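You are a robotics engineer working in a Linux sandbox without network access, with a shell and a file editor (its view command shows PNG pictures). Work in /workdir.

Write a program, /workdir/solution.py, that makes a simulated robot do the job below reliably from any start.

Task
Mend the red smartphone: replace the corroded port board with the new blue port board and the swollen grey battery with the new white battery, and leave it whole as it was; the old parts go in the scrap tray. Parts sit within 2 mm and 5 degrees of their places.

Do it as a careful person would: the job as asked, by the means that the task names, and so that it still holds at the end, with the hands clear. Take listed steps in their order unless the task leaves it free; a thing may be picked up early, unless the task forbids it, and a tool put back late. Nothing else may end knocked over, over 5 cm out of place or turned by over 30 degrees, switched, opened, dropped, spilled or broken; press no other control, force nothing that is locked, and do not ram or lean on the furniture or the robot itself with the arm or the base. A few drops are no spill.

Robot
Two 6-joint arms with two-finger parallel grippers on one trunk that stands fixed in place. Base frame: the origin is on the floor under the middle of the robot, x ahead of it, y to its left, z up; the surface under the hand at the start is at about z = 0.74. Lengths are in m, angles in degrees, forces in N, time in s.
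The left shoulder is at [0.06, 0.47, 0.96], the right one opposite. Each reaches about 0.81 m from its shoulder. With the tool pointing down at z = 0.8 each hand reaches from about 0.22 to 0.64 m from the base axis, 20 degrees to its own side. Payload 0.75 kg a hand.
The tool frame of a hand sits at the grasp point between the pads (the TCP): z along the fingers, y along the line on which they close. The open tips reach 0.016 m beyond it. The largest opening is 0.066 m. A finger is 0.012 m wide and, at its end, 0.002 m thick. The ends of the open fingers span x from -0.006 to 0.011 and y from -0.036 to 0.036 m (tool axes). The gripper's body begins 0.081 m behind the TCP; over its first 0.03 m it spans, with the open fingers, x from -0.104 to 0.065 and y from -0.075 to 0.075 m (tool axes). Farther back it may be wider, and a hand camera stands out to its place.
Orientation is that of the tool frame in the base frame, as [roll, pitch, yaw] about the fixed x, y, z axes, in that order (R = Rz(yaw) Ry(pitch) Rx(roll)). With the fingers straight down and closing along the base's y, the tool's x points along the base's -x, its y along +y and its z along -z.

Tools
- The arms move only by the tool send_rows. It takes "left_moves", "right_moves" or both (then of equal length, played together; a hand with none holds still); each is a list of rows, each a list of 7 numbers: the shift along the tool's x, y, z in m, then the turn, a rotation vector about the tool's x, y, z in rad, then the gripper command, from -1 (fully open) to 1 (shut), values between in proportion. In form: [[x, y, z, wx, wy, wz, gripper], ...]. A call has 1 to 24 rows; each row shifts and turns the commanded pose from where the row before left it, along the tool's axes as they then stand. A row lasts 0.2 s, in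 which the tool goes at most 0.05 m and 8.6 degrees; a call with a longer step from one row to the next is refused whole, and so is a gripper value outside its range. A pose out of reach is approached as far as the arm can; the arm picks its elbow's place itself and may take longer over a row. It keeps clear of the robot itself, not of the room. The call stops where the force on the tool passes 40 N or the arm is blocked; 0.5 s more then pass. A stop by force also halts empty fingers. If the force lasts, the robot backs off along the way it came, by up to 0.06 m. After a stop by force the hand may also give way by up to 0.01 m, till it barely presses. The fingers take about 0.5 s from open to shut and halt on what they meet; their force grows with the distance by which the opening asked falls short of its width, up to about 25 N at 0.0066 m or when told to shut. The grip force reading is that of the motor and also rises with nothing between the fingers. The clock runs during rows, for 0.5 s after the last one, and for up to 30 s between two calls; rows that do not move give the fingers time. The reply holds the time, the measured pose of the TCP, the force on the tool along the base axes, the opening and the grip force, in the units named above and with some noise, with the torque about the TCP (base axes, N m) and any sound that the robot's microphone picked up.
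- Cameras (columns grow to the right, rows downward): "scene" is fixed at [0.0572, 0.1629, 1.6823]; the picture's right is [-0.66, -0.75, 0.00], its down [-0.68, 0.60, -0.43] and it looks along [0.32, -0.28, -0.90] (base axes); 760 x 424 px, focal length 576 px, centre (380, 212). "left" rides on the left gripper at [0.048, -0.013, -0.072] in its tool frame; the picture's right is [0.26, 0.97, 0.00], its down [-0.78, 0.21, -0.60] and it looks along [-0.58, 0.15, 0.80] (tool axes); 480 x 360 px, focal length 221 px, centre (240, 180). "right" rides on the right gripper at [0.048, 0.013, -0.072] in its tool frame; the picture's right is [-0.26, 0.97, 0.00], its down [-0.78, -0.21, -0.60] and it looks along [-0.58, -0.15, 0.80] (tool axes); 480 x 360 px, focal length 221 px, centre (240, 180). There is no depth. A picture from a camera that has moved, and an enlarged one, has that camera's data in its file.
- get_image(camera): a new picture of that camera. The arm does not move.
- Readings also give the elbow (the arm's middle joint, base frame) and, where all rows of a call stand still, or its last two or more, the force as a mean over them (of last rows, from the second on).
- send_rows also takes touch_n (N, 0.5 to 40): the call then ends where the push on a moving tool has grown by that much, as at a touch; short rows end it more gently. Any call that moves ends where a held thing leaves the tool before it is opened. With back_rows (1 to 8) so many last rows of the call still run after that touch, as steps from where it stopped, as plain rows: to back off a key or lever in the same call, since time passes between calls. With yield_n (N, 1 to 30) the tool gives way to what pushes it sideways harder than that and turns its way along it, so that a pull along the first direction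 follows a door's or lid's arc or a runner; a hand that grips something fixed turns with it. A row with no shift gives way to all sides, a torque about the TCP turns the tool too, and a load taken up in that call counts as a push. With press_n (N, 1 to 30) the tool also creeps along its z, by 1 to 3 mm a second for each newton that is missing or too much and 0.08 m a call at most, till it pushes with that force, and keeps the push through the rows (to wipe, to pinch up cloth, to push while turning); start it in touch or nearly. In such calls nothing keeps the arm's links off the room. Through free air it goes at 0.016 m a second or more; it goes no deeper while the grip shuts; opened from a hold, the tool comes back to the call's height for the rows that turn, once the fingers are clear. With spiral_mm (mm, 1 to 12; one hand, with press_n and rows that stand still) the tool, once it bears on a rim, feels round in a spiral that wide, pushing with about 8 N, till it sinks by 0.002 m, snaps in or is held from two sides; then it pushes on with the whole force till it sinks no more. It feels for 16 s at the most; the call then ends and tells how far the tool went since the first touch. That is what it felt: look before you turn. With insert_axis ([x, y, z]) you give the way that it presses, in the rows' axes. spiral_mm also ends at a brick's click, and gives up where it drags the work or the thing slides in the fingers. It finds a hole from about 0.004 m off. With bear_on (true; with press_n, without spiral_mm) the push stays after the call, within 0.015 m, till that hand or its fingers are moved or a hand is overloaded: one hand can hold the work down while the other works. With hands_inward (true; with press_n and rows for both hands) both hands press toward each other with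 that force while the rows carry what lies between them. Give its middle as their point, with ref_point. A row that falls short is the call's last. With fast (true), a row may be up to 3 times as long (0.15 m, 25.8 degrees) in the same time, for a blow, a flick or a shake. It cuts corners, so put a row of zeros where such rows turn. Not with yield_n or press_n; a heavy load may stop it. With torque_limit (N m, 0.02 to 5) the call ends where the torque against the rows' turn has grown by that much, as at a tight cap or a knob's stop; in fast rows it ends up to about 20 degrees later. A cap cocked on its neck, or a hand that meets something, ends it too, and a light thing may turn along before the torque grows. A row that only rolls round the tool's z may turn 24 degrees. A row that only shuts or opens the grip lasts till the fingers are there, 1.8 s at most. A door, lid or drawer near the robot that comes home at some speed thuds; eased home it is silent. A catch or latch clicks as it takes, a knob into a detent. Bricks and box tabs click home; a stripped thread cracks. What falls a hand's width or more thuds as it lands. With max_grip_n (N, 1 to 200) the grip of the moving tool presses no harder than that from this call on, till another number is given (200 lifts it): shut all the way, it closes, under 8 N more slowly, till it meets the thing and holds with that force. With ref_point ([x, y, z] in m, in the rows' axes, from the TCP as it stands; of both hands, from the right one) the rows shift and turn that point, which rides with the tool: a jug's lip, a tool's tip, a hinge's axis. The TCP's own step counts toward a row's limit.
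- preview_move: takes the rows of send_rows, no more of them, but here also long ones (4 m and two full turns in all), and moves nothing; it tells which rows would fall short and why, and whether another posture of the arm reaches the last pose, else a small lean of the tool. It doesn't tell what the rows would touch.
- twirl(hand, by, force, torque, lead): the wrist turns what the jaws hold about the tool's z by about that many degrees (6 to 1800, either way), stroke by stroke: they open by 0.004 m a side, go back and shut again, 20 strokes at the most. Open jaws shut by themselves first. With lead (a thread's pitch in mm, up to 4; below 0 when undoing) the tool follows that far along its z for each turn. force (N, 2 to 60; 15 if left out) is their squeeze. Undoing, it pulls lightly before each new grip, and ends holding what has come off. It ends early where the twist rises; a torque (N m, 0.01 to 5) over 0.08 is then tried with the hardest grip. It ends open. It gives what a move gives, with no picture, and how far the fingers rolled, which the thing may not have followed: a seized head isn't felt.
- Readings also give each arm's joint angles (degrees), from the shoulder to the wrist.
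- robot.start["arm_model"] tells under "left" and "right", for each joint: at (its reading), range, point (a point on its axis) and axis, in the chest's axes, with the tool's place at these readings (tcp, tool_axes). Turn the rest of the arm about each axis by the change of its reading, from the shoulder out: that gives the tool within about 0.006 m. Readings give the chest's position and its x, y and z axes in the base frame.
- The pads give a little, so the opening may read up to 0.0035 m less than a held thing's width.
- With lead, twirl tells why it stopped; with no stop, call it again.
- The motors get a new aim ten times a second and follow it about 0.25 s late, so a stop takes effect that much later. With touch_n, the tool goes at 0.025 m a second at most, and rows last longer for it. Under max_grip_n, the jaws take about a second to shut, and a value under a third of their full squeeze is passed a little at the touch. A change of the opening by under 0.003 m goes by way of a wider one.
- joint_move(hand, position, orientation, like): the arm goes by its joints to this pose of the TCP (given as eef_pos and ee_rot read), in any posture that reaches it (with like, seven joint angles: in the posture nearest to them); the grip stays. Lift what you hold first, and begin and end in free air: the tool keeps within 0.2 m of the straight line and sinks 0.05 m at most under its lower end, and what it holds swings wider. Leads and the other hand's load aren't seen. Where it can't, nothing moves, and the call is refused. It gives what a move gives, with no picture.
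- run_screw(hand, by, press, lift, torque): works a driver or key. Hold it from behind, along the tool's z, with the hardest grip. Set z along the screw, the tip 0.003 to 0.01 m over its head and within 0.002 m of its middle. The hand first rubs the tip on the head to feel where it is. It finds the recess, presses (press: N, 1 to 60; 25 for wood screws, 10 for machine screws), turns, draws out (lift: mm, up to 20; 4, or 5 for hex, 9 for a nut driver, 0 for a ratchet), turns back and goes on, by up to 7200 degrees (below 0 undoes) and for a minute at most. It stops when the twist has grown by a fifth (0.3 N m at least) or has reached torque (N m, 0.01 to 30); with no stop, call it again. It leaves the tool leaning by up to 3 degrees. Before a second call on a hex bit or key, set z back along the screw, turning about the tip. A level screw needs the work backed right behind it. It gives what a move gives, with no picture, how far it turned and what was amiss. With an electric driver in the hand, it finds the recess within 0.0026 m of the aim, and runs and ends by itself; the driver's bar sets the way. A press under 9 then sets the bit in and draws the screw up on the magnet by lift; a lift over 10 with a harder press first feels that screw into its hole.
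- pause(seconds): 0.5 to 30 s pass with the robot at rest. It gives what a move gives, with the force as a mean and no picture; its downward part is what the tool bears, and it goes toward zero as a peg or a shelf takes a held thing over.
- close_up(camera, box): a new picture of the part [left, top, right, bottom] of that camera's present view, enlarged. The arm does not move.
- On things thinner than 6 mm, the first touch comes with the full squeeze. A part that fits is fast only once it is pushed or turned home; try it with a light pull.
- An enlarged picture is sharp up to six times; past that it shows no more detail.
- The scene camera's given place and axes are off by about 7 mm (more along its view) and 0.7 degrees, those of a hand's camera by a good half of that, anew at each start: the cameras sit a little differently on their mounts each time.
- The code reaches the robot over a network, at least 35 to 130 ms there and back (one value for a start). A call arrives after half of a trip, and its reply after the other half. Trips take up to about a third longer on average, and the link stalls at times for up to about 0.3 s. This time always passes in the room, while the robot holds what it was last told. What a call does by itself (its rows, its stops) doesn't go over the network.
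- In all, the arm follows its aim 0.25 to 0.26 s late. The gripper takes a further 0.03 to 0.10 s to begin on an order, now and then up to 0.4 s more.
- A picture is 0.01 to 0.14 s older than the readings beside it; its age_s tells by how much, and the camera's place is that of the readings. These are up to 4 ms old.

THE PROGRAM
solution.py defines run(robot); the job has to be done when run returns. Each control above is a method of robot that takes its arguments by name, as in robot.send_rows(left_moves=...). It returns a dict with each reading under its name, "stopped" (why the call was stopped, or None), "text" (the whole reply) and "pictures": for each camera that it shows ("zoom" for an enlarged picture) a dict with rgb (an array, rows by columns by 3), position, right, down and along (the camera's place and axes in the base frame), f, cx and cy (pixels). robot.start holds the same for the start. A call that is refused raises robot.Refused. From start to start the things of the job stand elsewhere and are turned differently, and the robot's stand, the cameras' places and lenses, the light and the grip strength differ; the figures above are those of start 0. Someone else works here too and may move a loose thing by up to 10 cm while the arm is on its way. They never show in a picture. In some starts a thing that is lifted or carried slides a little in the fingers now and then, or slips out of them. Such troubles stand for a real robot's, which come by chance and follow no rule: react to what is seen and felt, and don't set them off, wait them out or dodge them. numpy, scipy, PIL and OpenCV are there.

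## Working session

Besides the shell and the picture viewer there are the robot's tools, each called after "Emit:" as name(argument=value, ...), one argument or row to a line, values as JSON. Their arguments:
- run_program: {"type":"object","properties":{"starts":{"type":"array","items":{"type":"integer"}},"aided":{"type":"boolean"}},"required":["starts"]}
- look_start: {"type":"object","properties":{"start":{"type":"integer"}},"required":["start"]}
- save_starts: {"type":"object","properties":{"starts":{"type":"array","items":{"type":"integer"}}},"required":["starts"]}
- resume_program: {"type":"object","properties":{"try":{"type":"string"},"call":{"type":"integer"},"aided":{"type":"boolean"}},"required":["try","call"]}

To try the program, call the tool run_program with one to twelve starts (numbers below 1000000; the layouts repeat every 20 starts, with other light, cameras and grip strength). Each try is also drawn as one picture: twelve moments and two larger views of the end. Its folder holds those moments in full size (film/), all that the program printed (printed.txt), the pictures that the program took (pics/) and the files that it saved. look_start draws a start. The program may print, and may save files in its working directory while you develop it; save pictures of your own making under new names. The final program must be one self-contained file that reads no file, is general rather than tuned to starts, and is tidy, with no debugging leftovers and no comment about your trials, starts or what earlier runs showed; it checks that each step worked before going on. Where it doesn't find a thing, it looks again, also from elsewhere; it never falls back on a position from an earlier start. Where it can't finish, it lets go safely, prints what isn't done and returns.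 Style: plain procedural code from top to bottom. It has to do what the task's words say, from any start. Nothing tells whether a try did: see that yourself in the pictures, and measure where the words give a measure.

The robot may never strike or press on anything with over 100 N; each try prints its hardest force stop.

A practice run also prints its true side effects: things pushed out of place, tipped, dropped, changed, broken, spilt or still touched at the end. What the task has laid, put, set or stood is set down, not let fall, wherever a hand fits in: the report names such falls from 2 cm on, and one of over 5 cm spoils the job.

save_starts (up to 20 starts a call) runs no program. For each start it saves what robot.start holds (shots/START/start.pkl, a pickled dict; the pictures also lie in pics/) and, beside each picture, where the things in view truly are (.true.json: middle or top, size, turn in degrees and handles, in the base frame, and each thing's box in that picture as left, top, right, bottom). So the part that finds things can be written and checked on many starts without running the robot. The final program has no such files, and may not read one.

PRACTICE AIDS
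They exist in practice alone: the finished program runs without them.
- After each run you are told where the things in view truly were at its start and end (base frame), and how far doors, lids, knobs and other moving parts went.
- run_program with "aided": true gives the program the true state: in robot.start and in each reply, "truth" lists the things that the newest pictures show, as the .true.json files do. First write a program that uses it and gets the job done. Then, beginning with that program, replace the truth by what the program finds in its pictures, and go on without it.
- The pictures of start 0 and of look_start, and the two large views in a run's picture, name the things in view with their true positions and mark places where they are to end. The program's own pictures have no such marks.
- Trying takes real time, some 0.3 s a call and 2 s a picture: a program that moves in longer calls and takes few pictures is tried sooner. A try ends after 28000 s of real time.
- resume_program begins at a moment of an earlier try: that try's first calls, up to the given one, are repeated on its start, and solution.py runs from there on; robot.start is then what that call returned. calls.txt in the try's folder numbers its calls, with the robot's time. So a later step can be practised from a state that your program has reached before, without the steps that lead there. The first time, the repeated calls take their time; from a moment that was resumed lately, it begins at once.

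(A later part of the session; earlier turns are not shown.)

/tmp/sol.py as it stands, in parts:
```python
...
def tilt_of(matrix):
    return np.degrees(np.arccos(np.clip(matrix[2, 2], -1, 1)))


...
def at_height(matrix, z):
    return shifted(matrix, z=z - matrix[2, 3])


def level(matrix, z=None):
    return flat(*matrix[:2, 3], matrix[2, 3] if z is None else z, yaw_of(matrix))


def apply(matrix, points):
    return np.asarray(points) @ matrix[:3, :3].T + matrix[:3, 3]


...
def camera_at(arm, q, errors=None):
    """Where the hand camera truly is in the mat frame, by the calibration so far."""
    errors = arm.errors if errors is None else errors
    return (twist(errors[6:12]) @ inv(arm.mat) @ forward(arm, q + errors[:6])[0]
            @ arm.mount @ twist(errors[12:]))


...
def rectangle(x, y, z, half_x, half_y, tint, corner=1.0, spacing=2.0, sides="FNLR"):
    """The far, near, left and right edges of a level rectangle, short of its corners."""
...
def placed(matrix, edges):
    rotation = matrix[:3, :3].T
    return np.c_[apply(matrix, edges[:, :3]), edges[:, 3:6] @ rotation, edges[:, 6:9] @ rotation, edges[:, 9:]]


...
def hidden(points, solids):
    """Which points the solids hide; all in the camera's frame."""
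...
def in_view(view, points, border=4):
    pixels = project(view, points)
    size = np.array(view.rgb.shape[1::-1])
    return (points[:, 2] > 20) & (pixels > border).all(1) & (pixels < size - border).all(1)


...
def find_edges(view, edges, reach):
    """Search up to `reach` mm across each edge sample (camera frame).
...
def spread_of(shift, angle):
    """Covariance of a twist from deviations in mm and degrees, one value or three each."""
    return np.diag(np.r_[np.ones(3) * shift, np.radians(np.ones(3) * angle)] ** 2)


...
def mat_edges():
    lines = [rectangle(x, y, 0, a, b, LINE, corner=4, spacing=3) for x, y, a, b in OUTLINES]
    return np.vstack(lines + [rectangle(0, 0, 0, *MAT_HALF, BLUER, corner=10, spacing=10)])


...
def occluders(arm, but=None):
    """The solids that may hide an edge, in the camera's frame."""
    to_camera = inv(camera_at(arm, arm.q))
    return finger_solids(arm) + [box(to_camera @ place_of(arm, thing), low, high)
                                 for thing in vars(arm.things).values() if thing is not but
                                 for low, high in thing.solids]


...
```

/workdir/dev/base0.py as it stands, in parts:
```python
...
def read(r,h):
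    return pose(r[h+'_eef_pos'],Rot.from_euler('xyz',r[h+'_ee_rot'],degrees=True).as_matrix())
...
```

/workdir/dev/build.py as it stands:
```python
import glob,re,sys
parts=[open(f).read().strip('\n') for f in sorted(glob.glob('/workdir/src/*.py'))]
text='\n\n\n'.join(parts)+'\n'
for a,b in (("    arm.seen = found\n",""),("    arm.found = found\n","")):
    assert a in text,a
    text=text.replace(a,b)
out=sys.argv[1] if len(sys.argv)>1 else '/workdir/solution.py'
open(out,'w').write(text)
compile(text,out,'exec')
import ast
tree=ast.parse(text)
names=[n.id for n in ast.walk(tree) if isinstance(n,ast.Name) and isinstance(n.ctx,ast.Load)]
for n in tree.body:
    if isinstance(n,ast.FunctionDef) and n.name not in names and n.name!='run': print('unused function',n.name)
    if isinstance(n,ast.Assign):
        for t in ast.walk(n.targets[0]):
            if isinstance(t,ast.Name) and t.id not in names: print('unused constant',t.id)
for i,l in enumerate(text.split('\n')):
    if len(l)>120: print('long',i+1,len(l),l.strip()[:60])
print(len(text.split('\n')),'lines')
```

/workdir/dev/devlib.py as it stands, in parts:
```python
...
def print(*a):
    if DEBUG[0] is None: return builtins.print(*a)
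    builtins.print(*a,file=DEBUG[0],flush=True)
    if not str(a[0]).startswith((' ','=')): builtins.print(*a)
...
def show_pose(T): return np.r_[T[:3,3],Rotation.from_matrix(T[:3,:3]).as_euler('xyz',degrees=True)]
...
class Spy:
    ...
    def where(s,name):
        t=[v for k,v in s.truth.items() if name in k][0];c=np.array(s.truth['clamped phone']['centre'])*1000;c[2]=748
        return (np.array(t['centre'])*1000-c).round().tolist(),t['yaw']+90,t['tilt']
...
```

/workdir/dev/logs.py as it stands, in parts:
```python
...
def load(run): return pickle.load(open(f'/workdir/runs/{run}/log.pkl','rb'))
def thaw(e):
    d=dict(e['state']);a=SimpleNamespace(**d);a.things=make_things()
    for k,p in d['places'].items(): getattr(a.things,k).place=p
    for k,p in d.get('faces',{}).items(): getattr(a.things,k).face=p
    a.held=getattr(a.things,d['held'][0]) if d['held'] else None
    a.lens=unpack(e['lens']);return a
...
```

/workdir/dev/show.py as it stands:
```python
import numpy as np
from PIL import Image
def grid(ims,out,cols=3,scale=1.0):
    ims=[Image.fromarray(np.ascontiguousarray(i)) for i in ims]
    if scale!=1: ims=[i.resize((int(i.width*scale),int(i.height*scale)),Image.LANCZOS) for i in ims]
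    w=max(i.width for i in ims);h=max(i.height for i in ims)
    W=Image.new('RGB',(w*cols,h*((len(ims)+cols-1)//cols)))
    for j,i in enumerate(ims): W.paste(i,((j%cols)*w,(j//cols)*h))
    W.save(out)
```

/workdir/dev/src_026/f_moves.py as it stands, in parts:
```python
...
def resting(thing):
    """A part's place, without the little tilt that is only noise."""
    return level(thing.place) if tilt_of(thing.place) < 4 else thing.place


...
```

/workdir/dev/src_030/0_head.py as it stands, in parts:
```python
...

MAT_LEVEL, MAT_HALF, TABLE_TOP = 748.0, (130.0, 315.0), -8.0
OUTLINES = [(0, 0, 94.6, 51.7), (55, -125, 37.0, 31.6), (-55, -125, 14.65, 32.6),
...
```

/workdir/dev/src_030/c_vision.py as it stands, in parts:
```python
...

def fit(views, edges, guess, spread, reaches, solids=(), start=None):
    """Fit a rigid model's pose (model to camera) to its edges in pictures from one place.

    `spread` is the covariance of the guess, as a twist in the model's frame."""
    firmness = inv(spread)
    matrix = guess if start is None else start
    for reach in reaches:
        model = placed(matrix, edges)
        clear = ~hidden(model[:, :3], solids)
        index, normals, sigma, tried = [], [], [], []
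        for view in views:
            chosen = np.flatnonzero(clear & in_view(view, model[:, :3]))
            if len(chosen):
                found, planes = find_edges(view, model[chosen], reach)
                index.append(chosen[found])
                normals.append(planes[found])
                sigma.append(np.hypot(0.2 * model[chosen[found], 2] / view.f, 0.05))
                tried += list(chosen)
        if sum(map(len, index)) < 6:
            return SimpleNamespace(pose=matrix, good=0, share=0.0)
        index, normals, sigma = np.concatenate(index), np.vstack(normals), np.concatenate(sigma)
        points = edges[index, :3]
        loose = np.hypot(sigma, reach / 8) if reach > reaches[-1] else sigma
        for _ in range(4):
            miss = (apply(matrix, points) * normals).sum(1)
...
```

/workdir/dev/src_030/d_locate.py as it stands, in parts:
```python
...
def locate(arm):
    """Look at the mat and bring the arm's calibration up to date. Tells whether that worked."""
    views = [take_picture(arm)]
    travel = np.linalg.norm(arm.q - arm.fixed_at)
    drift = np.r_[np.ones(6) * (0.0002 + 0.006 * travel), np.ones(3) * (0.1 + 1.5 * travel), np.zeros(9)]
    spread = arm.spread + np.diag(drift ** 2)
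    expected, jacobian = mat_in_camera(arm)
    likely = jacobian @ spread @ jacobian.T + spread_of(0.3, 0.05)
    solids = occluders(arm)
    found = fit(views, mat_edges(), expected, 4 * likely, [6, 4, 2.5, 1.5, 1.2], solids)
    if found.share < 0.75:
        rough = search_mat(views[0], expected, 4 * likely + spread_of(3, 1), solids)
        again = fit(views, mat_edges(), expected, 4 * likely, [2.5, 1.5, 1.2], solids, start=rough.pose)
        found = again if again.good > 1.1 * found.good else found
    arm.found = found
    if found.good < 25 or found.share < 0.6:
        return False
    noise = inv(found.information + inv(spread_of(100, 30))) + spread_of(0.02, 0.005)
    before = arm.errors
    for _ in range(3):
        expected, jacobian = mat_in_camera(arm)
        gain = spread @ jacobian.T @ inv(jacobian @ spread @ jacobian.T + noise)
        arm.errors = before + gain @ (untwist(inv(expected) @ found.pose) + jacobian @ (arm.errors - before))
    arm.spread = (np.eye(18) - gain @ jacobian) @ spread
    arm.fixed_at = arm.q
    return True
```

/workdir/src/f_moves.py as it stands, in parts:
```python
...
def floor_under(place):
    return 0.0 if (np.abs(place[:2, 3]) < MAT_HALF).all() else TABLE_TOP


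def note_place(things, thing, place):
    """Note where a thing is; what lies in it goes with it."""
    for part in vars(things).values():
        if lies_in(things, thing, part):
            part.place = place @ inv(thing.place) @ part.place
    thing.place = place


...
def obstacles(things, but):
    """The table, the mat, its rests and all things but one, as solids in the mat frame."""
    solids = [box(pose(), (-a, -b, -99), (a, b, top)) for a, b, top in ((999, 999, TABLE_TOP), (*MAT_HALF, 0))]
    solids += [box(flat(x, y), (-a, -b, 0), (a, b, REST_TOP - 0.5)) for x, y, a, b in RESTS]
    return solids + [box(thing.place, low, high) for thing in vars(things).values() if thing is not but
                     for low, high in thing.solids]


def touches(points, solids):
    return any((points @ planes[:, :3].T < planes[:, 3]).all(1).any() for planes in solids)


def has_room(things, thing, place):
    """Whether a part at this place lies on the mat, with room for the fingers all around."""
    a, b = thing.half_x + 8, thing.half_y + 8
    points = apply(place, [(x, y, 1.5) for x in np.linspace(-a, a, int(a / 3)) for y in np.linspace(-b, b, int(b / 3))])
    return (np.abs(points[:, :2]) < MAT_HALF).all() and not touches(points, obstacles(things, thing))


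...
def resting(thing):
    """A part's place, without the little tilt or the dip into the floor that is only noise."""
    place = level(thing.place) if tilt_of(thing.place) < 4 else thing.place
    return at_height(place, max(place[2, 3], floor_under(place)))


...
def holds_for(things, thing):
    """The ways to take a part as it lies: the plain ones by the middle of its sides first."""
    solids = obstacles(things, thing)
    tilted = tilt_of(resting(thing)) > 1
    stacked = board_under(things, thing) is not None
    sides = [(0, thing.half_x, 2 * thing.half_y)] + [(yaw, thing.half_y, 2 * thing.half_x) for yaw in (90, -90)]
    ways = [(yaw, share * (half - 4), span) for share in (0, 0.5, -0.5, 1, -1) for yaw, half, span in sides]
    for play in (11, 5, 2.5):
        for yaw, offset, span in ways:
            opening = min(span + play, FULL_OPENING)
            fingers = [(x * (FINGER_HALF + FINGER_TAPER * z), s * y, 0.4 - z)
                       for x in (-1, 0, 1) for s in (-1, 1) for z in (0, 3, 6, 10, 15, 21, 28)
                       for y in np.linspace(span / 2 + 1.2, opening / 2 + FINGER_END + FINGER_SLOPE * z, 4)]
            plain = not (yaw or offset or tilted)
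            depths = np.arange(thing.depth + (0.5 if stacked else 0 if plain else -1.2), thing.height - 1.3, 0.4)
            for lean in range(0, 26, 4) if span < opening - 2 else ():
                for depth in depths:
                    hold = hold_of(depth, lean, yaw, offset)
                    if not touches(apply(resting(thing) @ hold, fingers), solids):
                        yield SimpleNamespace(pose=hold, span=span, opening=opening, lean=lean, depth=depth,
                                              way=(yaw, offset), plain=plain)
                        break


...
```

```bash
cd /workdir/dev; cat logs.py; python3 logs.py 031_start79:63,65,67,85,87,88; python3 - <<'E'
import pickle,numpy as np
np.set_printoptions(precision=2,suppress=True,linewidth=170)
L=pickle.load(open('/workdir/runs/031_start79/log.pkl','rb'))
for i,e in enumerate(L[40:92],40):
    if e['kind']=='locate': print(i,e['n'],e['good'],round(e['share'],2),e['ok'],e['T'][:3,3],e['state']['errors'][6:9],np.degrees(e['state']['errors'][:6]))
E
```

```text
import sys; sys.path.insert(0,'/workdir/dev')
from devlib import *
import devlib
from show import grid
def load(run): return pickle.load(open(f'/workdir/runs/{run}/log.pkl','rb'))
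def thaw(e):
    d=dict(e['state']);a=SimpleNamespace(**d);a.things=make_things()
    for k,p in d['places'].items(): getattr(a.things,k).place=p
    for k,p in d.get('faces',{}).items(): getattr(a.things,k).face=p
    a.held=getattr(a.things,d['held'][0]) if d['held'] else None
    a.lens=unpack(e['lens']);return a
def u8(v,g=0.7): return np.clip(255*(np.maximum(v.rgb,0)/255)**g,0,255).astype('u1')
def replay(e,expected=None,spread=None,args=None):
    if args is None and len(e["args"])>3 and not isinstance(e["args"][3],tuple): args=e["args"][:3]
    a=thaw(e);th=getattr(a.things,e['thing']);z=[unpack(v) for v in e['zooms']]
    devlib.zoom=lambda *x,**k:z[0] if z else a.lens
    r=devlib._measure(a,th,e['expected'] if expected is None else expected,e['spread'] if spread is None else spread,*(e['args'] if args is None else args))
    return a,th,(z[0] if z else a.lens),r and r.place
def overlay(a,th,v):
    S=a.seen;E=edges_of(th,inv(S.pose)[:3,3]);im=u8(v)
    X=apply(S.pose,E[:,:3]);vis=~hidden(X,occluders(a,th))&in_view(v,X)
    for j,p in enumerate(project(v,X)):
        if vis[j]: cv2.circle(im,tuple(np.round(p).astype(int).tolist()),1,(0,255,0) if hasattr(S,"edges") and (np.abs(S.edges[:,:3]-E[j,:3]).sum(1)<1e-6).any() else (255,0,255),-1)
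    return im
def picture(e):
    if e['kind']=='locate':
        a=thaw(e);im=draw(a.lens,mat_edges(),inv(e['T']))
    else:
        a,th,v,r=replay(e);im=overlay(a,th,v)
    return im
if __name__=='__main__':
    ims=[]
    for arg in sys.argv[1:]:
        run,idx=arg.split(':');L=load(run)
        for i in idx.split(','):
            raw=i.endswith('r');e=L[int(i.rstrip('r'))];im=u8(unpack(e['lens'])) if raw else picture(e)
            cv2.putText(im,f'{run} {i}',(4,14),0,0.5,(255,255,0),1);ims.append(im)
    grid(ims,'/workdir/pics/a.png',min(4,len(ims)))
41 107 193 0.97 True [-96.47 -11.53 127.01] [ 9.98  3.95 -2.91] [-0.57 -0.07 -0.18  2.98 -0.58  1.01]
44 111 164 0.92 True [-92.79 -10.54 116.17] [ 9.08  3.02 -1.5 ] [-0.56 -0.13  0.37  2.74 -0.95  1.59]
47 120 157 0.98 True [-92.59 -10.56 122.63] [ 8.89  3.02 -1.1 ] [-0.5  -0.11  0.43  2.66 -1.05  1.58]
49 123 74 0.96 True [-114.91  103.29  120.57] [ 9.01  2.98 -1.05] [-0.5  -0.1   0.43  2.64 -1.06  1.59]
50 125 61 0.97 True [-118.27  100.57   90.98] [ 9.25  3.46 -1.13] [-0.56 -0.22  0.52  2.85 -1.11  1.46]
52 134 89 0.87 True [-116.34   98.8   104.5 ] [ 9.4   3.94 -0.48] [-0.52 -0.11  0.5   2.88 -1.17  1.48]
54 137 126 0.95 True [-110.51   99.13  126.86] [ 9.56  3.83 -0.57] [-0.48 -0.14  0.54  2.91 -1.16  1.53]
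56 141 94 0.88 True [-110.5    97.49   99.97] [ 9.39  3.69 -0.41] [-0.49 -0.15  0.6   2.83 -1.18  1.67]
58 147 72 0.87 True [-109.15   97.25  106.6 ] [ 9.18  3.74 -0.15] [-0.45 -0.12  0.59  2.74 -1.25  1.65]
60 151 74 0.79 True [-141.96   98.99  124.63] [ 9.17  3.61 -0.01] [-0.45 -0.11  0.61  2.75 -1.29  1.67]
61 153 57 0.85 True [-140.75   98.89   90.14] [ 9.66  2.84 -0.42] [-0.44 -0.19  0.82  2.56 -1.25  1.7 ]
63 160 105 0.93 True [-140.81   99.1    98.03] [ 9.82  2.92 -0.78] [-0.41 -0.21  0.8   2.49 -1.21  1.71]
65 163 130 0.91 True [-140.77   98.61  126.06] [10.04  3.33 -0.89] [-0.34 -0.2   0.83  2.53 -1.3   1.78]
67 167 106 0.94 True [-139.16   96.63   92.09] [10.47  3.31 -1.48] [-0.3  -0.3   1.02  2.55 -1.5   1.88]
69 174 68 0.92 True [-140.28   97.29   98.26] [10.32  3.48 -1.22] [-0.27 -0.22  1.    2.51 -1.63  1.92]
71 177 58 0.94 True [-139.66  100.65   91.46] [10.34  3.41 -1.03] [-0.27 -0.21  1.01  2.47 -1.66  1.95]
73 184 109 0.92 True [-140.63   99.99  101.17] [10.38  3.66 -1.03] [-0.29 -0.19  1.03  2.42 -1.67  1.9 ]
75 187 131 0.92 True [-142.39   99.77  125.4 ] [11.65  4.62 -0.5 ] [-0.1  -0.14  1.    2.5  -1.72  1.9 ]
77 191 103 0.93 True [-140.26   97.81   90.77] [11.44  4.39 -1.08] [-0.13 -0.21  1.15  2.53 -1.81  1.9 ]
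79 201 62 0.9 True [-142.01   99.15   98.51] [11.49  4.01 -1.19] [-0.13 -0.3   1.19  2.51 -1.81  1.94]
81 204 58 0.89 True [-141.27   99.39   92.35] [11.52  3.91 -1.4 ] [-0.12 -0.32  1.25  2.5  -1.81  1.97]
83 211 108 0.92 True [-142.05   99.08  100.1 ] [11.49  3.93 -1.37] [-0.12 -0.31  1.27  2.51 -1.82  1.97]
85 214 130 0.92 True [-141.16   99.02  125.45] [11.5   3.78 -1.32] [-0.09 -0.31  1.27  2.51 -1.84  1.98]
87 218 103 0.94 True [-140.68   99.45   90.96] [11.47  3.67 -1.72] [-0.12 -0.36  1.35  2.55 -1.88  1.99]
89 231 128 0.9 True [-142.03  101.51  126.87] [11.56  3.4  -1.58] [-0.15 -0.41  1.39  2.57 -1.87  2.  ]
91 235 103 0.92 True [-141.94   99.1    89.45] [11.54  3.47 -2.01] [-0.15 -0.48  1.45  2.62 -1.9   1.99]
```

View /workdir/pics/a.png

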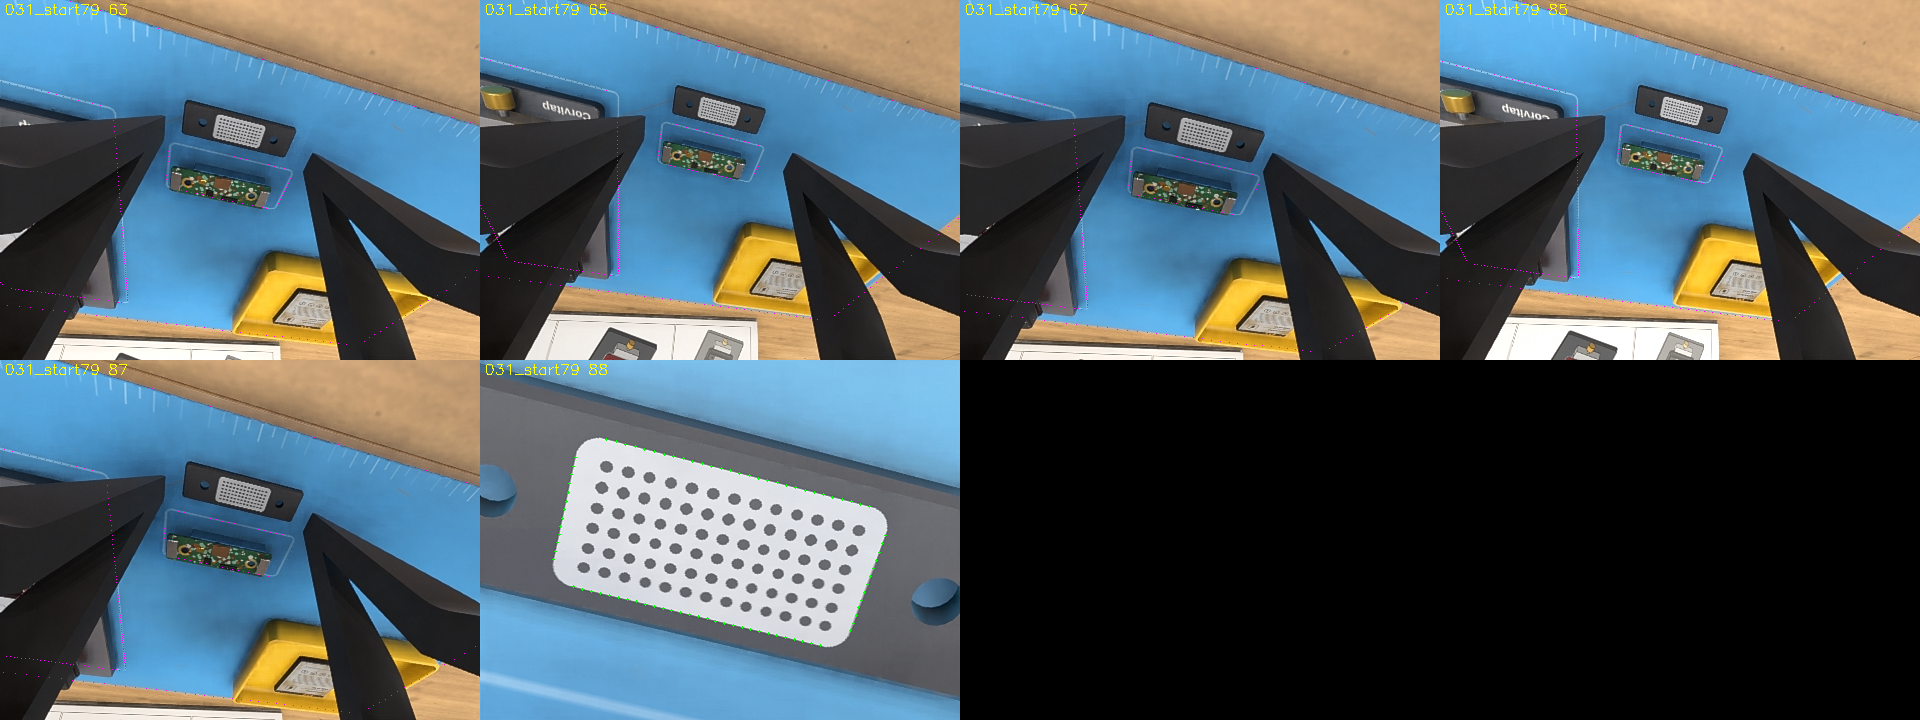

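```bash
cd /workdir/dev; cat > edge1.py <<'E'
from logs import *
import glob
# residuals of the mat's rim when the pose is fitted from the printed lines only
rows=[]
E=mat_edges();line=~E[:,9:].any(1)
for run in ['031_start79','031_start60','031_start56','031_start89','025_start66','025_start70']:
    try: L=load(run)
    except Exception as x: print(x);continue
    for i,e in enumerate(L):
        if e['kind']!='locate' or not e['ok']: continue
        a=thaw(e);sol=occluders(a)
        f=fit([a.lens],E[line],inv(e['T']),spread_of(5,2),[2.5,1.5,1.2],sol)
        if f.good<110: continue
        C=inv(f.information+inv(spread_of(100,30)))
        M=placed(f.pose,E[~line]);ok=in_view(a.lens,M[:,:3])&~hidden(M[:,:3],sol)
        if not ok.any(): continue
        found,N=find_edges(a.lens,M[ok],3.0)
        cam=inv(f.pose)[:3,3]
        for p,m,n,fo in zip(E[~line][ok],M[ok],N,found):
            if fo:
                d=(m[:3]@n)/(m[6:9]@n)   # outward shift in the plane
                out=-(cam-p[:3])@p[6:9]
                rows.append((*p[6:8],out/cam[2],d,np.linalg.norm(m[:3]),cam[2]))
R=np.array(rows);np.save('/tmp/rim.npy',R)
for name,ins in (('near',(1,0)),('far',(-1,0)),('left',(0,-1)),('right',(0,1))):
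    S=R[(R[:,0]==ins[0])&(R[:,1]==ins[1])&(R[:,4]<260)]
    print(name,len(S))
    for lo,hi in zip([-9,-3,-2,-1.4,-1,-.7,-.5,-.3,-.15,0,.1,.2,.4],[-3,-2,-1.4,-1,-.7,-.5,-.3,-.15,0,.1,.2,.4,2]):
        T=S[(S[:,2]>=lo)&(S[:,2]<hi)]
        if len(T)>10: print('  ',lo,hi,len(T),np.percentile(T[:,3],[25,50,75]))
E
time python3 edge1.py
```

```text
near 295
   -0.5 -0.3 20 [0.33 0.39 0.43]
   -0.3 -0.15 45 [0.41 0.56 0.82]
   -0.15 0 114 [0.61 0.74 0.84]
   0.1 0.2 111 [1.11 1.16 1.21]
far 1807
   -3 -2 107 [0.42 0.55 0.77]
   -2 -1.4 1026 [0.96 1.28 1.62]
   -1.4 -1 594 [0.66 0.94 1.07]
   -1 -0.7 80 [0.72 0.83 0.96]
left 0
right 267
   -2 -1.4 41 [-0.47 -0.36 -0.09]
   -1 -0.7 155 [0.07 0.16 0.23]
   -0.7 -0.5 71 [0.21 0.27 0.32]
real	0m10.933s
user	0m10.988s
sys	0m0.127s
```

```bash
cd /workdir/dev; cat > edge2.py <<'E'
from logs import *
L=load('031_start79')
def model(hx,hy,rim=True):
    lines=[rectangle(x,y,0,a,b,LINE,corner=4,spacing=3) for x,y,a,b in OUTLINES]
    return np.vstack(lines+([rectangle(0,0,0,hx,hy,BLUER,corner=10,spacing=10)] if rim else []))
for i in (52,54,56,63,65,67,75,77,85,87,89,91):
    e=L[i];m=L[i+1];a=thaw(e);sol=occluders(a);rel=inv(m['T'])@m['pose']
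    out=[]
    for E in (model(130,315),model(130,315,False),model(130.8,315.2),model(131.2,315.2)):
        f=fit([a.lens],E,inv(e['T']),spread_of(8,3),[2.5,1.5,1.2,1.2],sol)
        C=inv(f.information+inv(spread_of(100,30)))
        out.append('%3d %s'%(f.good,(inv(f.pose)@rel)[:3,3]))
    print(i,m['pose'][:3,3],'|',' | '.join(out))
E
python3 edge2.py
```

```text
52 [-68.82 108.     9.75] |  89 [-68.83 107.94   9.71] |  74 [-68.83 107.94   9.71] |  91 [-68.82 107.93   9.67] |  91 [-68.88 107.91   9.78]
54 [-68.75 107.9    9.56] | 126 [-68.77 107.88   9.58] | 100 [-68.78 107.93   9.6 ] | 132 [-68.76 107.87   9.49] | 131 [-68.87 107.86   9.72]
56 [-68.79 107.91   9.86] |  94 [-68.77 107.89   9.8 ] |  78 [-68.79 107.88   9.82] |  96 [-68.77 107.89   9.75] |  95 [-68.83 107.86   9.87]
63 [-99.12 108.67  -1.47] | 104 [-98.68 107.91  -2.68] |  81 [-100.14  108.4     0.01] | 113 [-99.75 108.46  -0.59] | 113 [-100.15  108.43   -0.01]
65 [-99.04 108.3   -2.23] | 130 [-98.75 108.05  -3.42] |  94 [-100.09  108.38   -0.1 ] | 143 [-99.84 108.69  -0.67] | 145 [-100.21  108.61    0.05]
67 [-99.22 107.9   -1.55] | 105 [-99.04 107.6   -2.06] |  82 [-100.43  108.04    0.42] | 114 [-100.08  108.08   -0.09] | 114 [-100.45  108.05    0.43]
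75 [-100.09  108.56   -3.01] | 131 [-99.98 108.54  -3.52] |  92 [-101.41  108.94   -0.05] | 142 [-101.1   109.27   -0.74] | 144 [-101.5   109.17    0.06]
77 [-100.36  108.68   -2.33] | 103 [-100.31  108.5    -2.44] |  79 [-101.71  108.97    0.02] | 111 [-101.37  109.     -0.47] | 111 [-101.76  108.98    0.05]
85 [-100.54  109.97   -3.21] | 130 [-100.49  109.99   -3.49] |  92 [-101.91  110.33    0.04] | 141 [-101.6   110.63   -0.67] | 143 [-101.97  110.56    0.04]
87 [-100.37  109.92   -2.47] | 101 [-100.35  109.77   -2.46] |  79 [-101.79  110.26    0.04] | 111 [-101.43  110.35   -0.47] | 111 [-101.83  110.32    0.07]
89 [-100.61  109.     -3.21] | 129 [-100.57  109.05   -3.43] |  90 [-102.    109.47    0.12] | 141 [-101.71  109.74   -0.55] | 143 [-102.08  109.68    0.13]
91 [-100.62  109.23   -2.5 ] | 102 [-100.59  109.13   -2.5 ] |  79 [-102.11  109.66    0.05] | 111 [-101.7   109.68   -0.54] | 112 [-102.12  109.68    0.03]
```

```bash
cd /workdir; python3 - <<'E'
p='src/c_vision.py';s=open(p).read()
s=s.replace('''def fit(views, edges, guess, spread, reaches, solids=(), start=None):
    """Fit a rigid model's pose (model to camera) to its edges in pictures from one place.

    `spread` is the covariance of the guess, as a twist in the model's frame."""
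    firmness = inv(spread)
''','''def fit(views, edges, guess, spread, reaches, solids=(), start=None, slack=0.05):
    """Fit a rigid model's pose (model to camera) to its edges in pictures from one place.

    `spread` is the covariance of the guess, as a twist in the model's frame, and
    `slack` is how far (mm) the model's edges may be off, one value or one for each."""
    firmness = inv(spread)
    slack = np.ones(len(edges)) * slack
''')
s=s.replace("sigma.append(np.hypot(0.2 * model[chosen[found], 2] / view.f, 0.05))","sigma.append(np.hypot(0.2 * model[chosen[found], 2] / view.f, slack[chosen[found]]))")
open(p,'w').write(s)
p='src/d_locate.py';s=open(p).read()
s=s.replace('''    solids = occluders(arm)
    found = fit(views, mat_edges(), expected, 4 * likely, [6, 4, 2.5, 1.5, 1.2], solids)
''','''    edges, solids = mat_edges(), occluders(arm)
    slack = np.where(edges[:, 9:].any(1), RIM_SLACK, 0.05)
    found = fit(views, edges, expected, 4 * likely, [6, 4, 2.5, 1.5, 1.2], solids, slack=slack)
''')
s=s.replace("again = fit(views, mat_edges(), expected, 4 * likely, [2.5, 1.5, 1.2], solids, start=rough.pose)","again = fit(views, edges, expected, 4 * likely, [2.5, 1.5, 1.2], solids, rough.pose, slack)")
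open(p,'w').write(s)
p='src/0_head.py';s=open(p).read()
s=s.replace("MAT_LEVEL, MAT_HALF, TABLE_TOP = 748.0, (130.0, 315.0), -8.0","MAT_LEVEL, MAT_HALF, RIM_SLACK, TABLE_TOP = 748.0, (130.0, 315.0), 0.05, -8.0")
open(p,'w').write(s)
E
cd dev; cat > refilter.py <<'E'
from logs import *
import collections
def refilter(run,half,slack):
    devlib.MAT_HALF=half;devlib.RIM_SLACK=slack
    L=load(run);st={};out=[];fails=0
    for i,e in enumerate(L):
        s=e['state'];side=s['side']
        if e['kind']=='locate':
            a=thaw(e)
            if side in st and np.allclose(st[side][3],a.mat): a.errors,a.spread,a.fixed_at=st[side][:3]
            devlib.take_picture=lambda arm:arm.lens
            ok=devlib._locate(a);fails+=not ok
            st[side]=(a.errors,a.spread,a.fixed_at,a.mat)
        elif e['ok'] and not s['held']==[e['thing']] and side in st and s['ready']:
            a=SimpleNamespace(**s);a.errors=st[side][0]
            P=camera_at(a,a.q)@inv(e['T'])@e['pose']
            out.append((run,i,e['thing'],side,show_pose(P)))
    return out,fails
def kind(k,p):
    if k in('phone','tray'): return k
    if np.hypot(p[0]+25,p[1])<35 and p[2]>20: return k+' seat'
    if k=='cover': return 'cover mat'
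    if p[1]>160: return k+' tray'
    return k+(' rest' if p[2]>4 else ' mat')
if __name__=='__main__':
    from multiprocessing import Pool
    runs=['031_start79','031_start60','031_start56','031_start89','025_start66','025_start70']
    for half,slack in (((130,315),0.05),((130.8,315.2),0.05),((130.8,315.2),0.5),((130.8,315.2),1.2)):
        with Pool(2) as P: R=P.starmap(refilter,[(r,half,slack) for r in runs])
        print(half,slack,'fails',[r[1] for r in R])
        D=collections.defaultdict(list)
        for r in R:
            for _,_,k,side,p in r[0]: D[kind(k,p)].append(p)
        for k in sorted(D):
            A=np.array(D[k]);print('   %-20s n%4d z %6.2f sd %.2f  [%6.2f %6.2f] tilt %5.2f %5.2f sd %.2f %.2f'%(k,len(A),A[:,2].mean(),A[:,2].std(),A[:,2].min(),A[:,2].max(),*A[:,3:5].mean(0),*A[:,3:5].std(0)))
E
time python3 refilter.py
```

```text
(130, 315) 0.05 fails [5, 8, 11, 9, 14, 8]
   cover mat            n  16 z   0.17 sd 0.22  [ -0.33   0.54] tilt -0.19 -0.03 sd 0.17 0.15
   cover seat           n  22 z  23.30 sd 0.17  [ 22.96  23.64] tilt -0.22  0.13 sd 0.29 0.15
   new_battery rest     n  13 z   6.75 sd 0.11  [  6.59   6.99] tilt  0.21 -0.04 sd 0.03 0.08
   new_battery seat     n   5 z  25.04 sd 0.07  [ 24.97  25.17] tilt -0.11  0.21 sd 0.05 0.06
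   new_board rest       n  10 z   6.86 sd 0.05  [  6.82   7.00] tilt  0.33 -1.16 sd 0.15 0.51
   new_board seat       n   5 z  24.97 sd 0.07  [ 24.85  25.03] tilt  0.03 -2.11 sd 0.09 1.18
   old_battery mat      n   9 z  -0.58 sd 0.36  [ -1.14  -0.20] tilt -0.01 -0.05 sd 0.14 0.15
   old_battery seat     n  12 z  25.15 sd 0.30  [ 24.78  25.65] tilt  0.01  0.23 sd 0.21 0.18
   old_battery tray     n   6 z   2.84 sd 0.71  [  1.66   4.01] tilt -0.01 -0.21 sd 0.17 0.11
   old_board mat        n   6 z  -0.26 sd 0.17  [ -0.48  -0.06] tilt -0.05  1.05 sd 0.30 0.22
   old_board rest       n   6 z   7.06 sd 0.15  [  6.85   7.27] tilt -0.15  0.89 sd 0.13 0.24
   old_board seat       n   4 z  25.08 sd 0.01  [ 25.07  25.10] tilt -0.10  0.09 sd 0.05 0.23
   old_board tray       n   5 z   3.45 sd 0.30  [  3.09   3.88] tilt -0.12  1.42 sd 0.14 0.30
   phone                n 164 z   0.01 sd 0.18  [ -0.35   1.43] tilt -0.09  0.23 sd 0.08 0.09
   speaker mat          n  48 z  -2.38 sd 1.07  [ -4.84   0.29] tilt -0.08  0.15 sd 0.11 0.13
   speaker rest         n  19 z   8.86 sd 1.25  [  6.96  10.14] tilt -0.09  0.41 sd 0.11 0.11
   speaker seat         n  22 z  27.96 sd 0.40  [ 27.64  29.02] tilt -0.02  0.35 sd 0.11 0.12
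   tray                 n  18 z  -0.50 sd 0.46  [ -1.41   0.20] tilt -0.07  0.37 sd 0.12 0.18
(130.8, 315.2) 0.05 fails [5, 8, 10, 9, 14, 8]
   cover mat            n  16 z   0.24 sd 0.22  [ -0.26   0.60] tilt -0.25 -0.15 sd 0.16 0.15
   cover seat           n  22 z  23.40 sd 0.17  [ 23.04  23.73] tilt -0.17 -0.06 sd 0.28 0.15
   new_battery rest     n  13 z   6.88 sd 0.11  [  6.73   7.13] tilt  0.24 -0.32 sd 0.03 0.06
   new_battery seat     n   5 z  25.15 sd 0.07  [ 25.07  25.27] tilt -0.04 -0.01 sd 0.05 0.06
   new_board rest       n  10 z   6.82 sd 0.06  [  6.76   6.98] tilt  0.33 -1.28 sd 0.14 0.52
   new_board seat       n   5 z  24.99 sd 0.07  [ 24.88  25.07] tilt  0.06 -2.23 sd 0.09 1.18
   old_battery mat      n   9 z  -0.27 sd 0.59  [ -1.29   0.53] tilt  0.06 -0.29 sd 0.17 0.14
   old_battery seat     n  12 z  25.21 sd 0.26  [ 24.85  25.63] tilt  0.06  0.05 sd 0.20 0.20
   old_battery tray     n   6 z   3.02 sd 0.93  [  1.80   4.80] tilt  0.06 -0.38 sd 0.16 0.11
   old_board mat        n   6 z   0.09 sd 0.19  [ -0.14   0.36] tilt  0.01  0.79 sd 0.27 0.22
   old_board rest       n   6 z   7.14 sd 0.11  [  6.98   7.29] tilt -0.12  0.80 sd 0.13 0.24
   old_board seat       n   4 z  25.09 sd 0.03  [ 25.07  25.14] tilt -0.07 -0.04 sd 0.05 0.23
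   old_board tray       n   5 z   3.56 sd 0.28  [  3.13   3.86] tilt -0.06  1.26 sd 0.13 0.33
   phone                n 164 z   0.13 sd 0.19  [ -0.26   1.56] tilt -0.04  0.07 sd 0.10 0.11
   speaker mat          n  48 z  -0.55 sd 0.31  [ -2.21   0.03] tilt -0.08  0.42 sd 0.12 0.16
   speaker rest         n  19 z   8.84 sd 1.24  [  6.96  10.11] tilt -0.07  0.30 sd 0.11 0.11
   speaker seat         n  22 z  27.97 sd 0.40  [ 27.67  29.05] tilt  0.00  0.23 sd 0.11 0.11
   tray                 n  18 z  -0.31 sd 0.63  [ -1.27   1.02] tilt -0.01  0.21 sd 0.12 0.16
(130.8, 315.2) 0.5 fails [5, 8, 10, 9, 14, 8]
   cover mat            n  16 z   0.24 sd 0.23  [ -0.28   0.62] tilt -0.24 -0.12 sd 0.14 0.15
   cover seat           n  22 z  23.42 sd 0.18  [ 23.06  23.77] tilt -0.15 -0.09 sd 0.29 0.14
   new_battery rest     n  13 z   6.88 sd 0.11  [  6.73   7.13] tilt  0.27 -0.32 sd 0.04 0.06
   new_battery seat     n   5 z  25.17 sd 0.07  [ 25.09  25.29] tilt -0.03 -0.03 sd 0.04 0.06
   new_board rest       n  10 z   6.83 sd 0.06  [  6.78   6.98] tilt  0.35 -1.26 sd 0.15 0.52
   new_board seat       n   5 z  25.00 sd 0.07  [ 24.88  25.08] tilt  0.08 -2.26 sd 0.08 1.18
   old_battery mat      n   9 z  -0.12 sd 0.52  [ -0.94   0.82] tilt  0.02 -0.26 sd 0.20 0.11
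   old_battery seat     n  12 z  25.21 sd 0.26  [ 24.87  25.61] tilt  0.09  0.02 sd 0.23 0.21
   old_battery tray     n   6 z   3.17 sd 0.98  [  1.78   5.07] tilt  0.06 -0.34 sd 0.19 0.10
   old_board mat        n   6 z   0.15 sd 0.36  [ -0.37   0.67] tilt -0.01  0.82 sd 0.28 0.26
   old_board rest       n   6 z   7.26 sd 0.09  [  7.16   7.38] tilt -0.10  0.85 sd 0.13 0.25
   old_board seat       n   4 z  25.11 sd 0.03  [ 25.08  25.16] tilt -0.05 -0.05 sd 0.05 0.24
   old_board tray       n   5 z   3.73 sd 0.32  [  3.32   4.15] tilt -0.05  1.33 sd 0.14 0.32
   phone                n 164 z   0.16 sd 0.19  [ -0.26   1.60] tilt -0.02  0.04 sd 0.10 0.10
   speaker mat          n  48 z  -0.13 sd 0.29  [ -1.76   0.43] tilt -0.06  0.54 sd 0.11 0.17
   speaker rest         n  19 z   8.91 sd 1.24  [  7.01  10.21] tilt -0.03  0.32 sd 0.10 0.12
   speaker seat         n  22 z  27.98 sd 0.41  [ 27.67  29.08] tilt  0.03  0.19 sd 0.11 0.12
   tray                 n  18 z  -0.18 sd 0.63  [ -1.24   1.30] tilt -0.01  0.26 sd 0.16 0.16
(130.8, 315.2) 1.2 fails [5, 9, 11, 9, 14, 8]
   cover mat            n  16 z   0.23 sd 0.23  [ -0.29   0.62] tilt -0.23 -0.10 sd 0.14 0.15
   cover seat           n  22 z  23.44 sd 0.18  [ 23.07  23.78] tilt -0.14 -0.12 sd 0.29 0.13
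   new_battery rest     n  13 z   6.88 sd 0.11  [  6.73   7.13] tilt  0.28 -0.33 sd 0.04 0.07
   new_battery seat     n   5 z  25.19 sd 0.07  [ 25.09  25.30] tilt -0.02 -0.05 sd 0.04 0.06
   new_board rest       n  10 z   6.83 sd 0.06  [  6.79   6.99] tilt  0.36 -1.25 sd 0.15 0.52
   new_board seat       n   5 z  25.00 sd 0.07  [ 24.88  25.08] tilt  0.09 -2.28 sd 0.08 1.18
   old_battery mat      n   9 z  -0.05 sd 0.51  [ -0.75   1.01] tilt  0.03 -0.21 sd 0.20 0.11
   old_battery seat     n  12 z  25.22 sd 0.25  [ 24.89  25.62] tilt  0.12 -0.01 sd 0.24 0.22
   old_battery tray     n   6 z   3.34 sd 1.00  [  1.87   5.25] tilt  0.09 -0.31 sd 0.21 0.11
   old_board mat        n   6 z   0.20 sd 0.53  [ -0.60   0.91] tilt  0.00  0.88 sd 0.30 0.30
   old_board rest       n   6 z   7.29 sd 0.08  [  7.19   7.41] tilt -0.05  0.88 sd 0.13 0.24
   old_board seat       n   4 z  25.12 sd 0.03  [ 25.09  25.17] tilt -0.04 -0.06 sd 0.05 0.24
   old_board tray       n   5 z   3.91 sd 0.38  [  3.51   4.53] tilt -0.01  1.38 sd 0.16 0.29
   phone                n 164 z   0.18 sd 0.19  [ -0.27   1.63] tilt -0.01  0.02 sd 0.10 0.10
   speaker mat          n  48 z  -0.00 sd 0.27  [ -1.59   0.51] tilt  0.00  0.56 sd 0.12 0.17
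   speaker rest         n  19 z   8.94 sd 1.25  [  7.05  10.27] tilt  0.03  0.31 sd 0.10 0.12
   speaker seat         n  22 z  27.99 sd 0.41  [ 27.67  29.09] tilt  0.04  0.16 sd 0.12 0.12
   tray                 n  18 z  -0.03 sd 0.63  [ -1.09   1.49] tilt  0.03  0.30 sd 0.18 0.17
real	1m11.351s
user	2m12.457s
sys	0m2.625s
```

```bash
cd /workdir; python3 - <<'E'
p='src/0_head.py';s=open(p).read()
s=s.replace("MAT_LEVEL, MAT_HALF, RIM_SLACK, TABLE_TOP = 748.0, (130.0, 315.0), 0.05, -8.0","MAT_LEVEL, MAT_HALF, RIM_SLACK, TABLE_TOP = 748.0, (130.8, 315.2), 0.5, -8.0")
open(p,'w').write(s)
p='src/f_moves.py';s=open(p).read()
s=s.replace('''    """A part's place, without the little tilt or the dip into the floor that is only noise."""
    place = level(thing.place) if tilt_of(thing.place) < 4 else thing.place
    return at_height(place, max(place[2, 3], floor_under(place)))
''','''    """A part's place, without the little tilt that is only noise."""
    return level(thing.place) if tilt_of(thing.place) < 4 else thing.place
''')
s=s.replace('''def note_place(things''','''def above_floor(place):
    return at_height(place, max(place[2, 3], floor_under(place)))


def note_place(things''')
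s=s.replace('''    points = apply(place, [(x, y, 1.5) for x in np.linspace(-a, a, int(a / 3)) for y in np.linspace(-b, b, int(b / 3))])
''','''    points = apply(above_floor(place), [(x, y, 1.5) for x in np.linspace(-a, a, int(a / 3))
                                        for y in np.linspace(-b, b, int(b / 3))])
''')
s=s.replace('''    solids = obstacles(things, thing)
    tilted = tilt_of(resting(thing)) > 1
''','''    place, solids = above_floor(resting(thing)), obstacles(things, thing)
    tilted = tilt_of(place) > 1
''')
s=s.replace("if not touches(apply(resting(thing) @ hold, fingers), solids):","if not touches(apply(place @ hold, fingers), solids):")
open(p,'w').write(s)
E
grep -n "resting\|above_floor" src/*.py; python3 dev/build.py /tmp/sol.py
```

```text
src/f_moves.py:115:def above_floor(place):
src/f_moves.py:254:    points = apply(above_floor(place), [(x, y, 1.5) for x in np.linspace(-a, a, int(a / 3))
src/f_moves.py:266:def resting(thing):
src/f_moves.py:278:    place, solids = above_floor(resting(thing)), obstacles(things, thing)
src/f_moves.py:312:        return resting(thing) @ flat(0, 0, z) @ hold.pose
src/f_moves.py:327:    arm.held, arm.span, arm.grip = thing, hold.span, inv(tip @ flat(0, -miss[1])) @ resting(thing)
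src/g_job.py:40:    return (180 - tilt_of(resting(thing) @ hold.pose) - (hold.opening - hold.span) + 3 * hold.depth
src/g_job.py:49:               if gets_to(arm, hold.pose, resting(thing))]
src/g_job.py:91:        spot = resting(thing)
1516 lines
```

Emit:
run_program(
  starts=[79,67,70],
)

```text
start 79: the program ran to its end; ended at 416 s after 443 calls; force stops 0; side effects: none; picture: runs/032_start79/film.png
truly, at the start (base frame, m): new blue port board middle [0.408, -0.125, 0.756], turned -90.0 degrees; new white battery middle [0.518, -0.125, 0.757], turned -90.0 degrees; red back cover middle [0.463, 0.0, 0.776], turned -90.0 degrees; scrap tray top [0.498, 0.215, 0.752], turned -90.0 degrees; scrap tray middle [0.498, 0.215, 0.757], turned -90.0 degrees; clamped phone middle [0.463, 0.0, 0.764], turned -90.0 degrees; blue work board middle [0.463, 0.0, 0.747], turned -90.0 degrees
truly, at the end (base frame, m): new blue port board middle [0.415, -0.001, 0.774], turned -90.0 degrees; black speaker bar middle [0.415, 0.0, 0.778], turned -90.0 degrees; red back cover middle [0.463, 0.0, 0.776], turned -90.0 degrees; corroded port board middle [0.468, 0.215, 0.753], turned -90.0 degrees; swollen grey battery middle [0.512, 0.215, 0.754], turned -91.0 degrees; scrap tray top [0.498, 0.216, 0.752], turned -90.0 degrees; scrap tray middle [0.498, 0.216, 0.757], turned -90.0 degrees; clamped phone middle [0.463, 0.0, 0.764], turned -90.0 degrees; blue work board middle [0.463, 0.0, 0.747], turned -90.0 degrees
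trouble with the swollen battery: the fingers did not get down beside the swollen battery
TEST DEEP
the corroded port board came along under the speaker bar
the phone is mended and the old parts are in the scrap tray

start 67: the program ran to its end; ended at 424 s after 445 calls; force stops 0; side effects: none; picture: runs/032_start67/film.png
truly, at the start (base frame, m): new blue port board middle [0.408, -0.125, 0.756], turned -90.0 degrees; new white battery middle [0.518, -0.125, 0.757], turned -90.0 degrees; red back cover middle [0.463, 0.0, 0.776], turned -90.0 degrees; scrap tray top [0.498, 0.215, 0.752], turned -90.0 degrees; clamped phone middle [0.463, 0.0, 0.764], turned -90.0 degrees; blue work board middle [0.463, 0.0, 0.747], turned -90.0 degrees; scrap tray middle [0.498, 0.215, 0.757], turned -90.0 degrees
truly, at the end (base frame, m): new blue port board middle [0.416, 0.0, 0.774], turned -90.0 degrees; new white battery middle [0.458, 0.0, 0.775], turned -90.0 degrees; black speaker bar middle [0.415, 0.0, 0.778], turned -90.0 degrees; red back cover middle [0.463, 0.0, 0.776], turned -90.0 degrees; corroded port board middle [0.468, 0.218, 0.753], turned -91.0 degrees; swollen grey battery middle [0.512, 0.217, 0.754], turned -91.0 degrees; scrap tray top [0.498, 0.219, 0.752], turned -91.0 degrees; scrap tray middle [0.498, 0.219, 0.757], turned -91.0 degrees; clamped phone middle [0.463, 0.0, 0.764], turned -90.0 degrees; blue work board middle [0.463, 0.0, 0.747], turned -90.0 degrees
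TEST DEEP
the phone is mended and the old parts are in the scrap tray

start 70: the program ran to its end; ended at 452 s after 450 calls; force stops 0; side effects: none; picture: runs/032_start70/film.png
truly, at the start (base frame, m): new blue port board middle [0.308, -0.225, 0.756], turned -90.0 degrees; new white battery middle [0.418, -0.225, 0.757], turned -90.0 degrees; red back cover middle [0.363, -0.1, 0.776], turned -90.0 degrees; scrap tray top [0.398, 0.115, 0.752], turned -90.0 degrees; scrap tray middle [0.398, 0.115, 0.757], turned -90.0 degrees; clamped phone middle [0.363, -0.1, 0.764], turned -90.0 degrees; blue work board middle [0.363, -0.1, 0.747], turned -90.0 degrees; repair leaflet middle [0.656, -0.081, 0.873], turned -79.0 degrees
truly, at the end (base frame, m): red back cover middle [0.363, -0.1, 0.776], turned -90.0 degrees; corroded port board middle [0.367, 0.117, 0.753], turned -91.0 degrees; swollen grey battery middle [0.411, 0.116, 0.754], turned -91.0 degrees; scrap tray top [0.398, 0.118, 0.752], turned -91.0 degrees; clamped phone middle [0.363, -0.1, 0.764], turned -90.0 degrees; scrap tray middle [0.398, 0.118, 0.757], turned -91.0 degrees; blue work board middle [0.363, -0.1, 0.747], turned -90.0 degrees
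TEST DEEP
the phone is mended and the old parts are in the scrap tray
```

```bash
cd /workdir; head -8 src/0_head.py; wc -l src/0_head.py; cat -A src/0_head.py | head -3
```

```text
import re
from types import SimpleNamespace

import cv2
import numpy as np
from numpy.linalg import inv
from scipy.ndimage import gaussian_filter1d
from scipy.spatial.transform import Rotation
39 src/0_head.py
import re$
from types import SimpleNamespace$
$
```

```bash
cd /workdir; python3 - <<'E'
p='src/0_head.py';s=open(p).read()
doc='''"""Mend the phone: take off its cover, change the port board and the battery, and close it again.

Lengths are in mm. Places are kept in the mat frame: its origin lies on the work mat under the
middle of the phone's outline, with x ahead, y to the left and z up. The mat's printed lines tell
each hand camera where it truly is, and each part is measured by its edges before it is taken,
while it is held and after it is let go.
"""
'''
open(p,'w').write(doc+s)
E
echo 0 > dev/deep.txt; python3 dev/build.py; cp solution.py dev/sol_a.py; grep -n "open(\|import \|/workdir\|truth" solution.py
```

```text
1523 lines
8:import re
9:from types import SimpleNamespace
11:import cv2
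12:import numpy as np
13:from numpy.linalg import inv
14:from scipy.ndimage import gaussian_filter1d
15:from scipy.spatial.transform import Rotation
```

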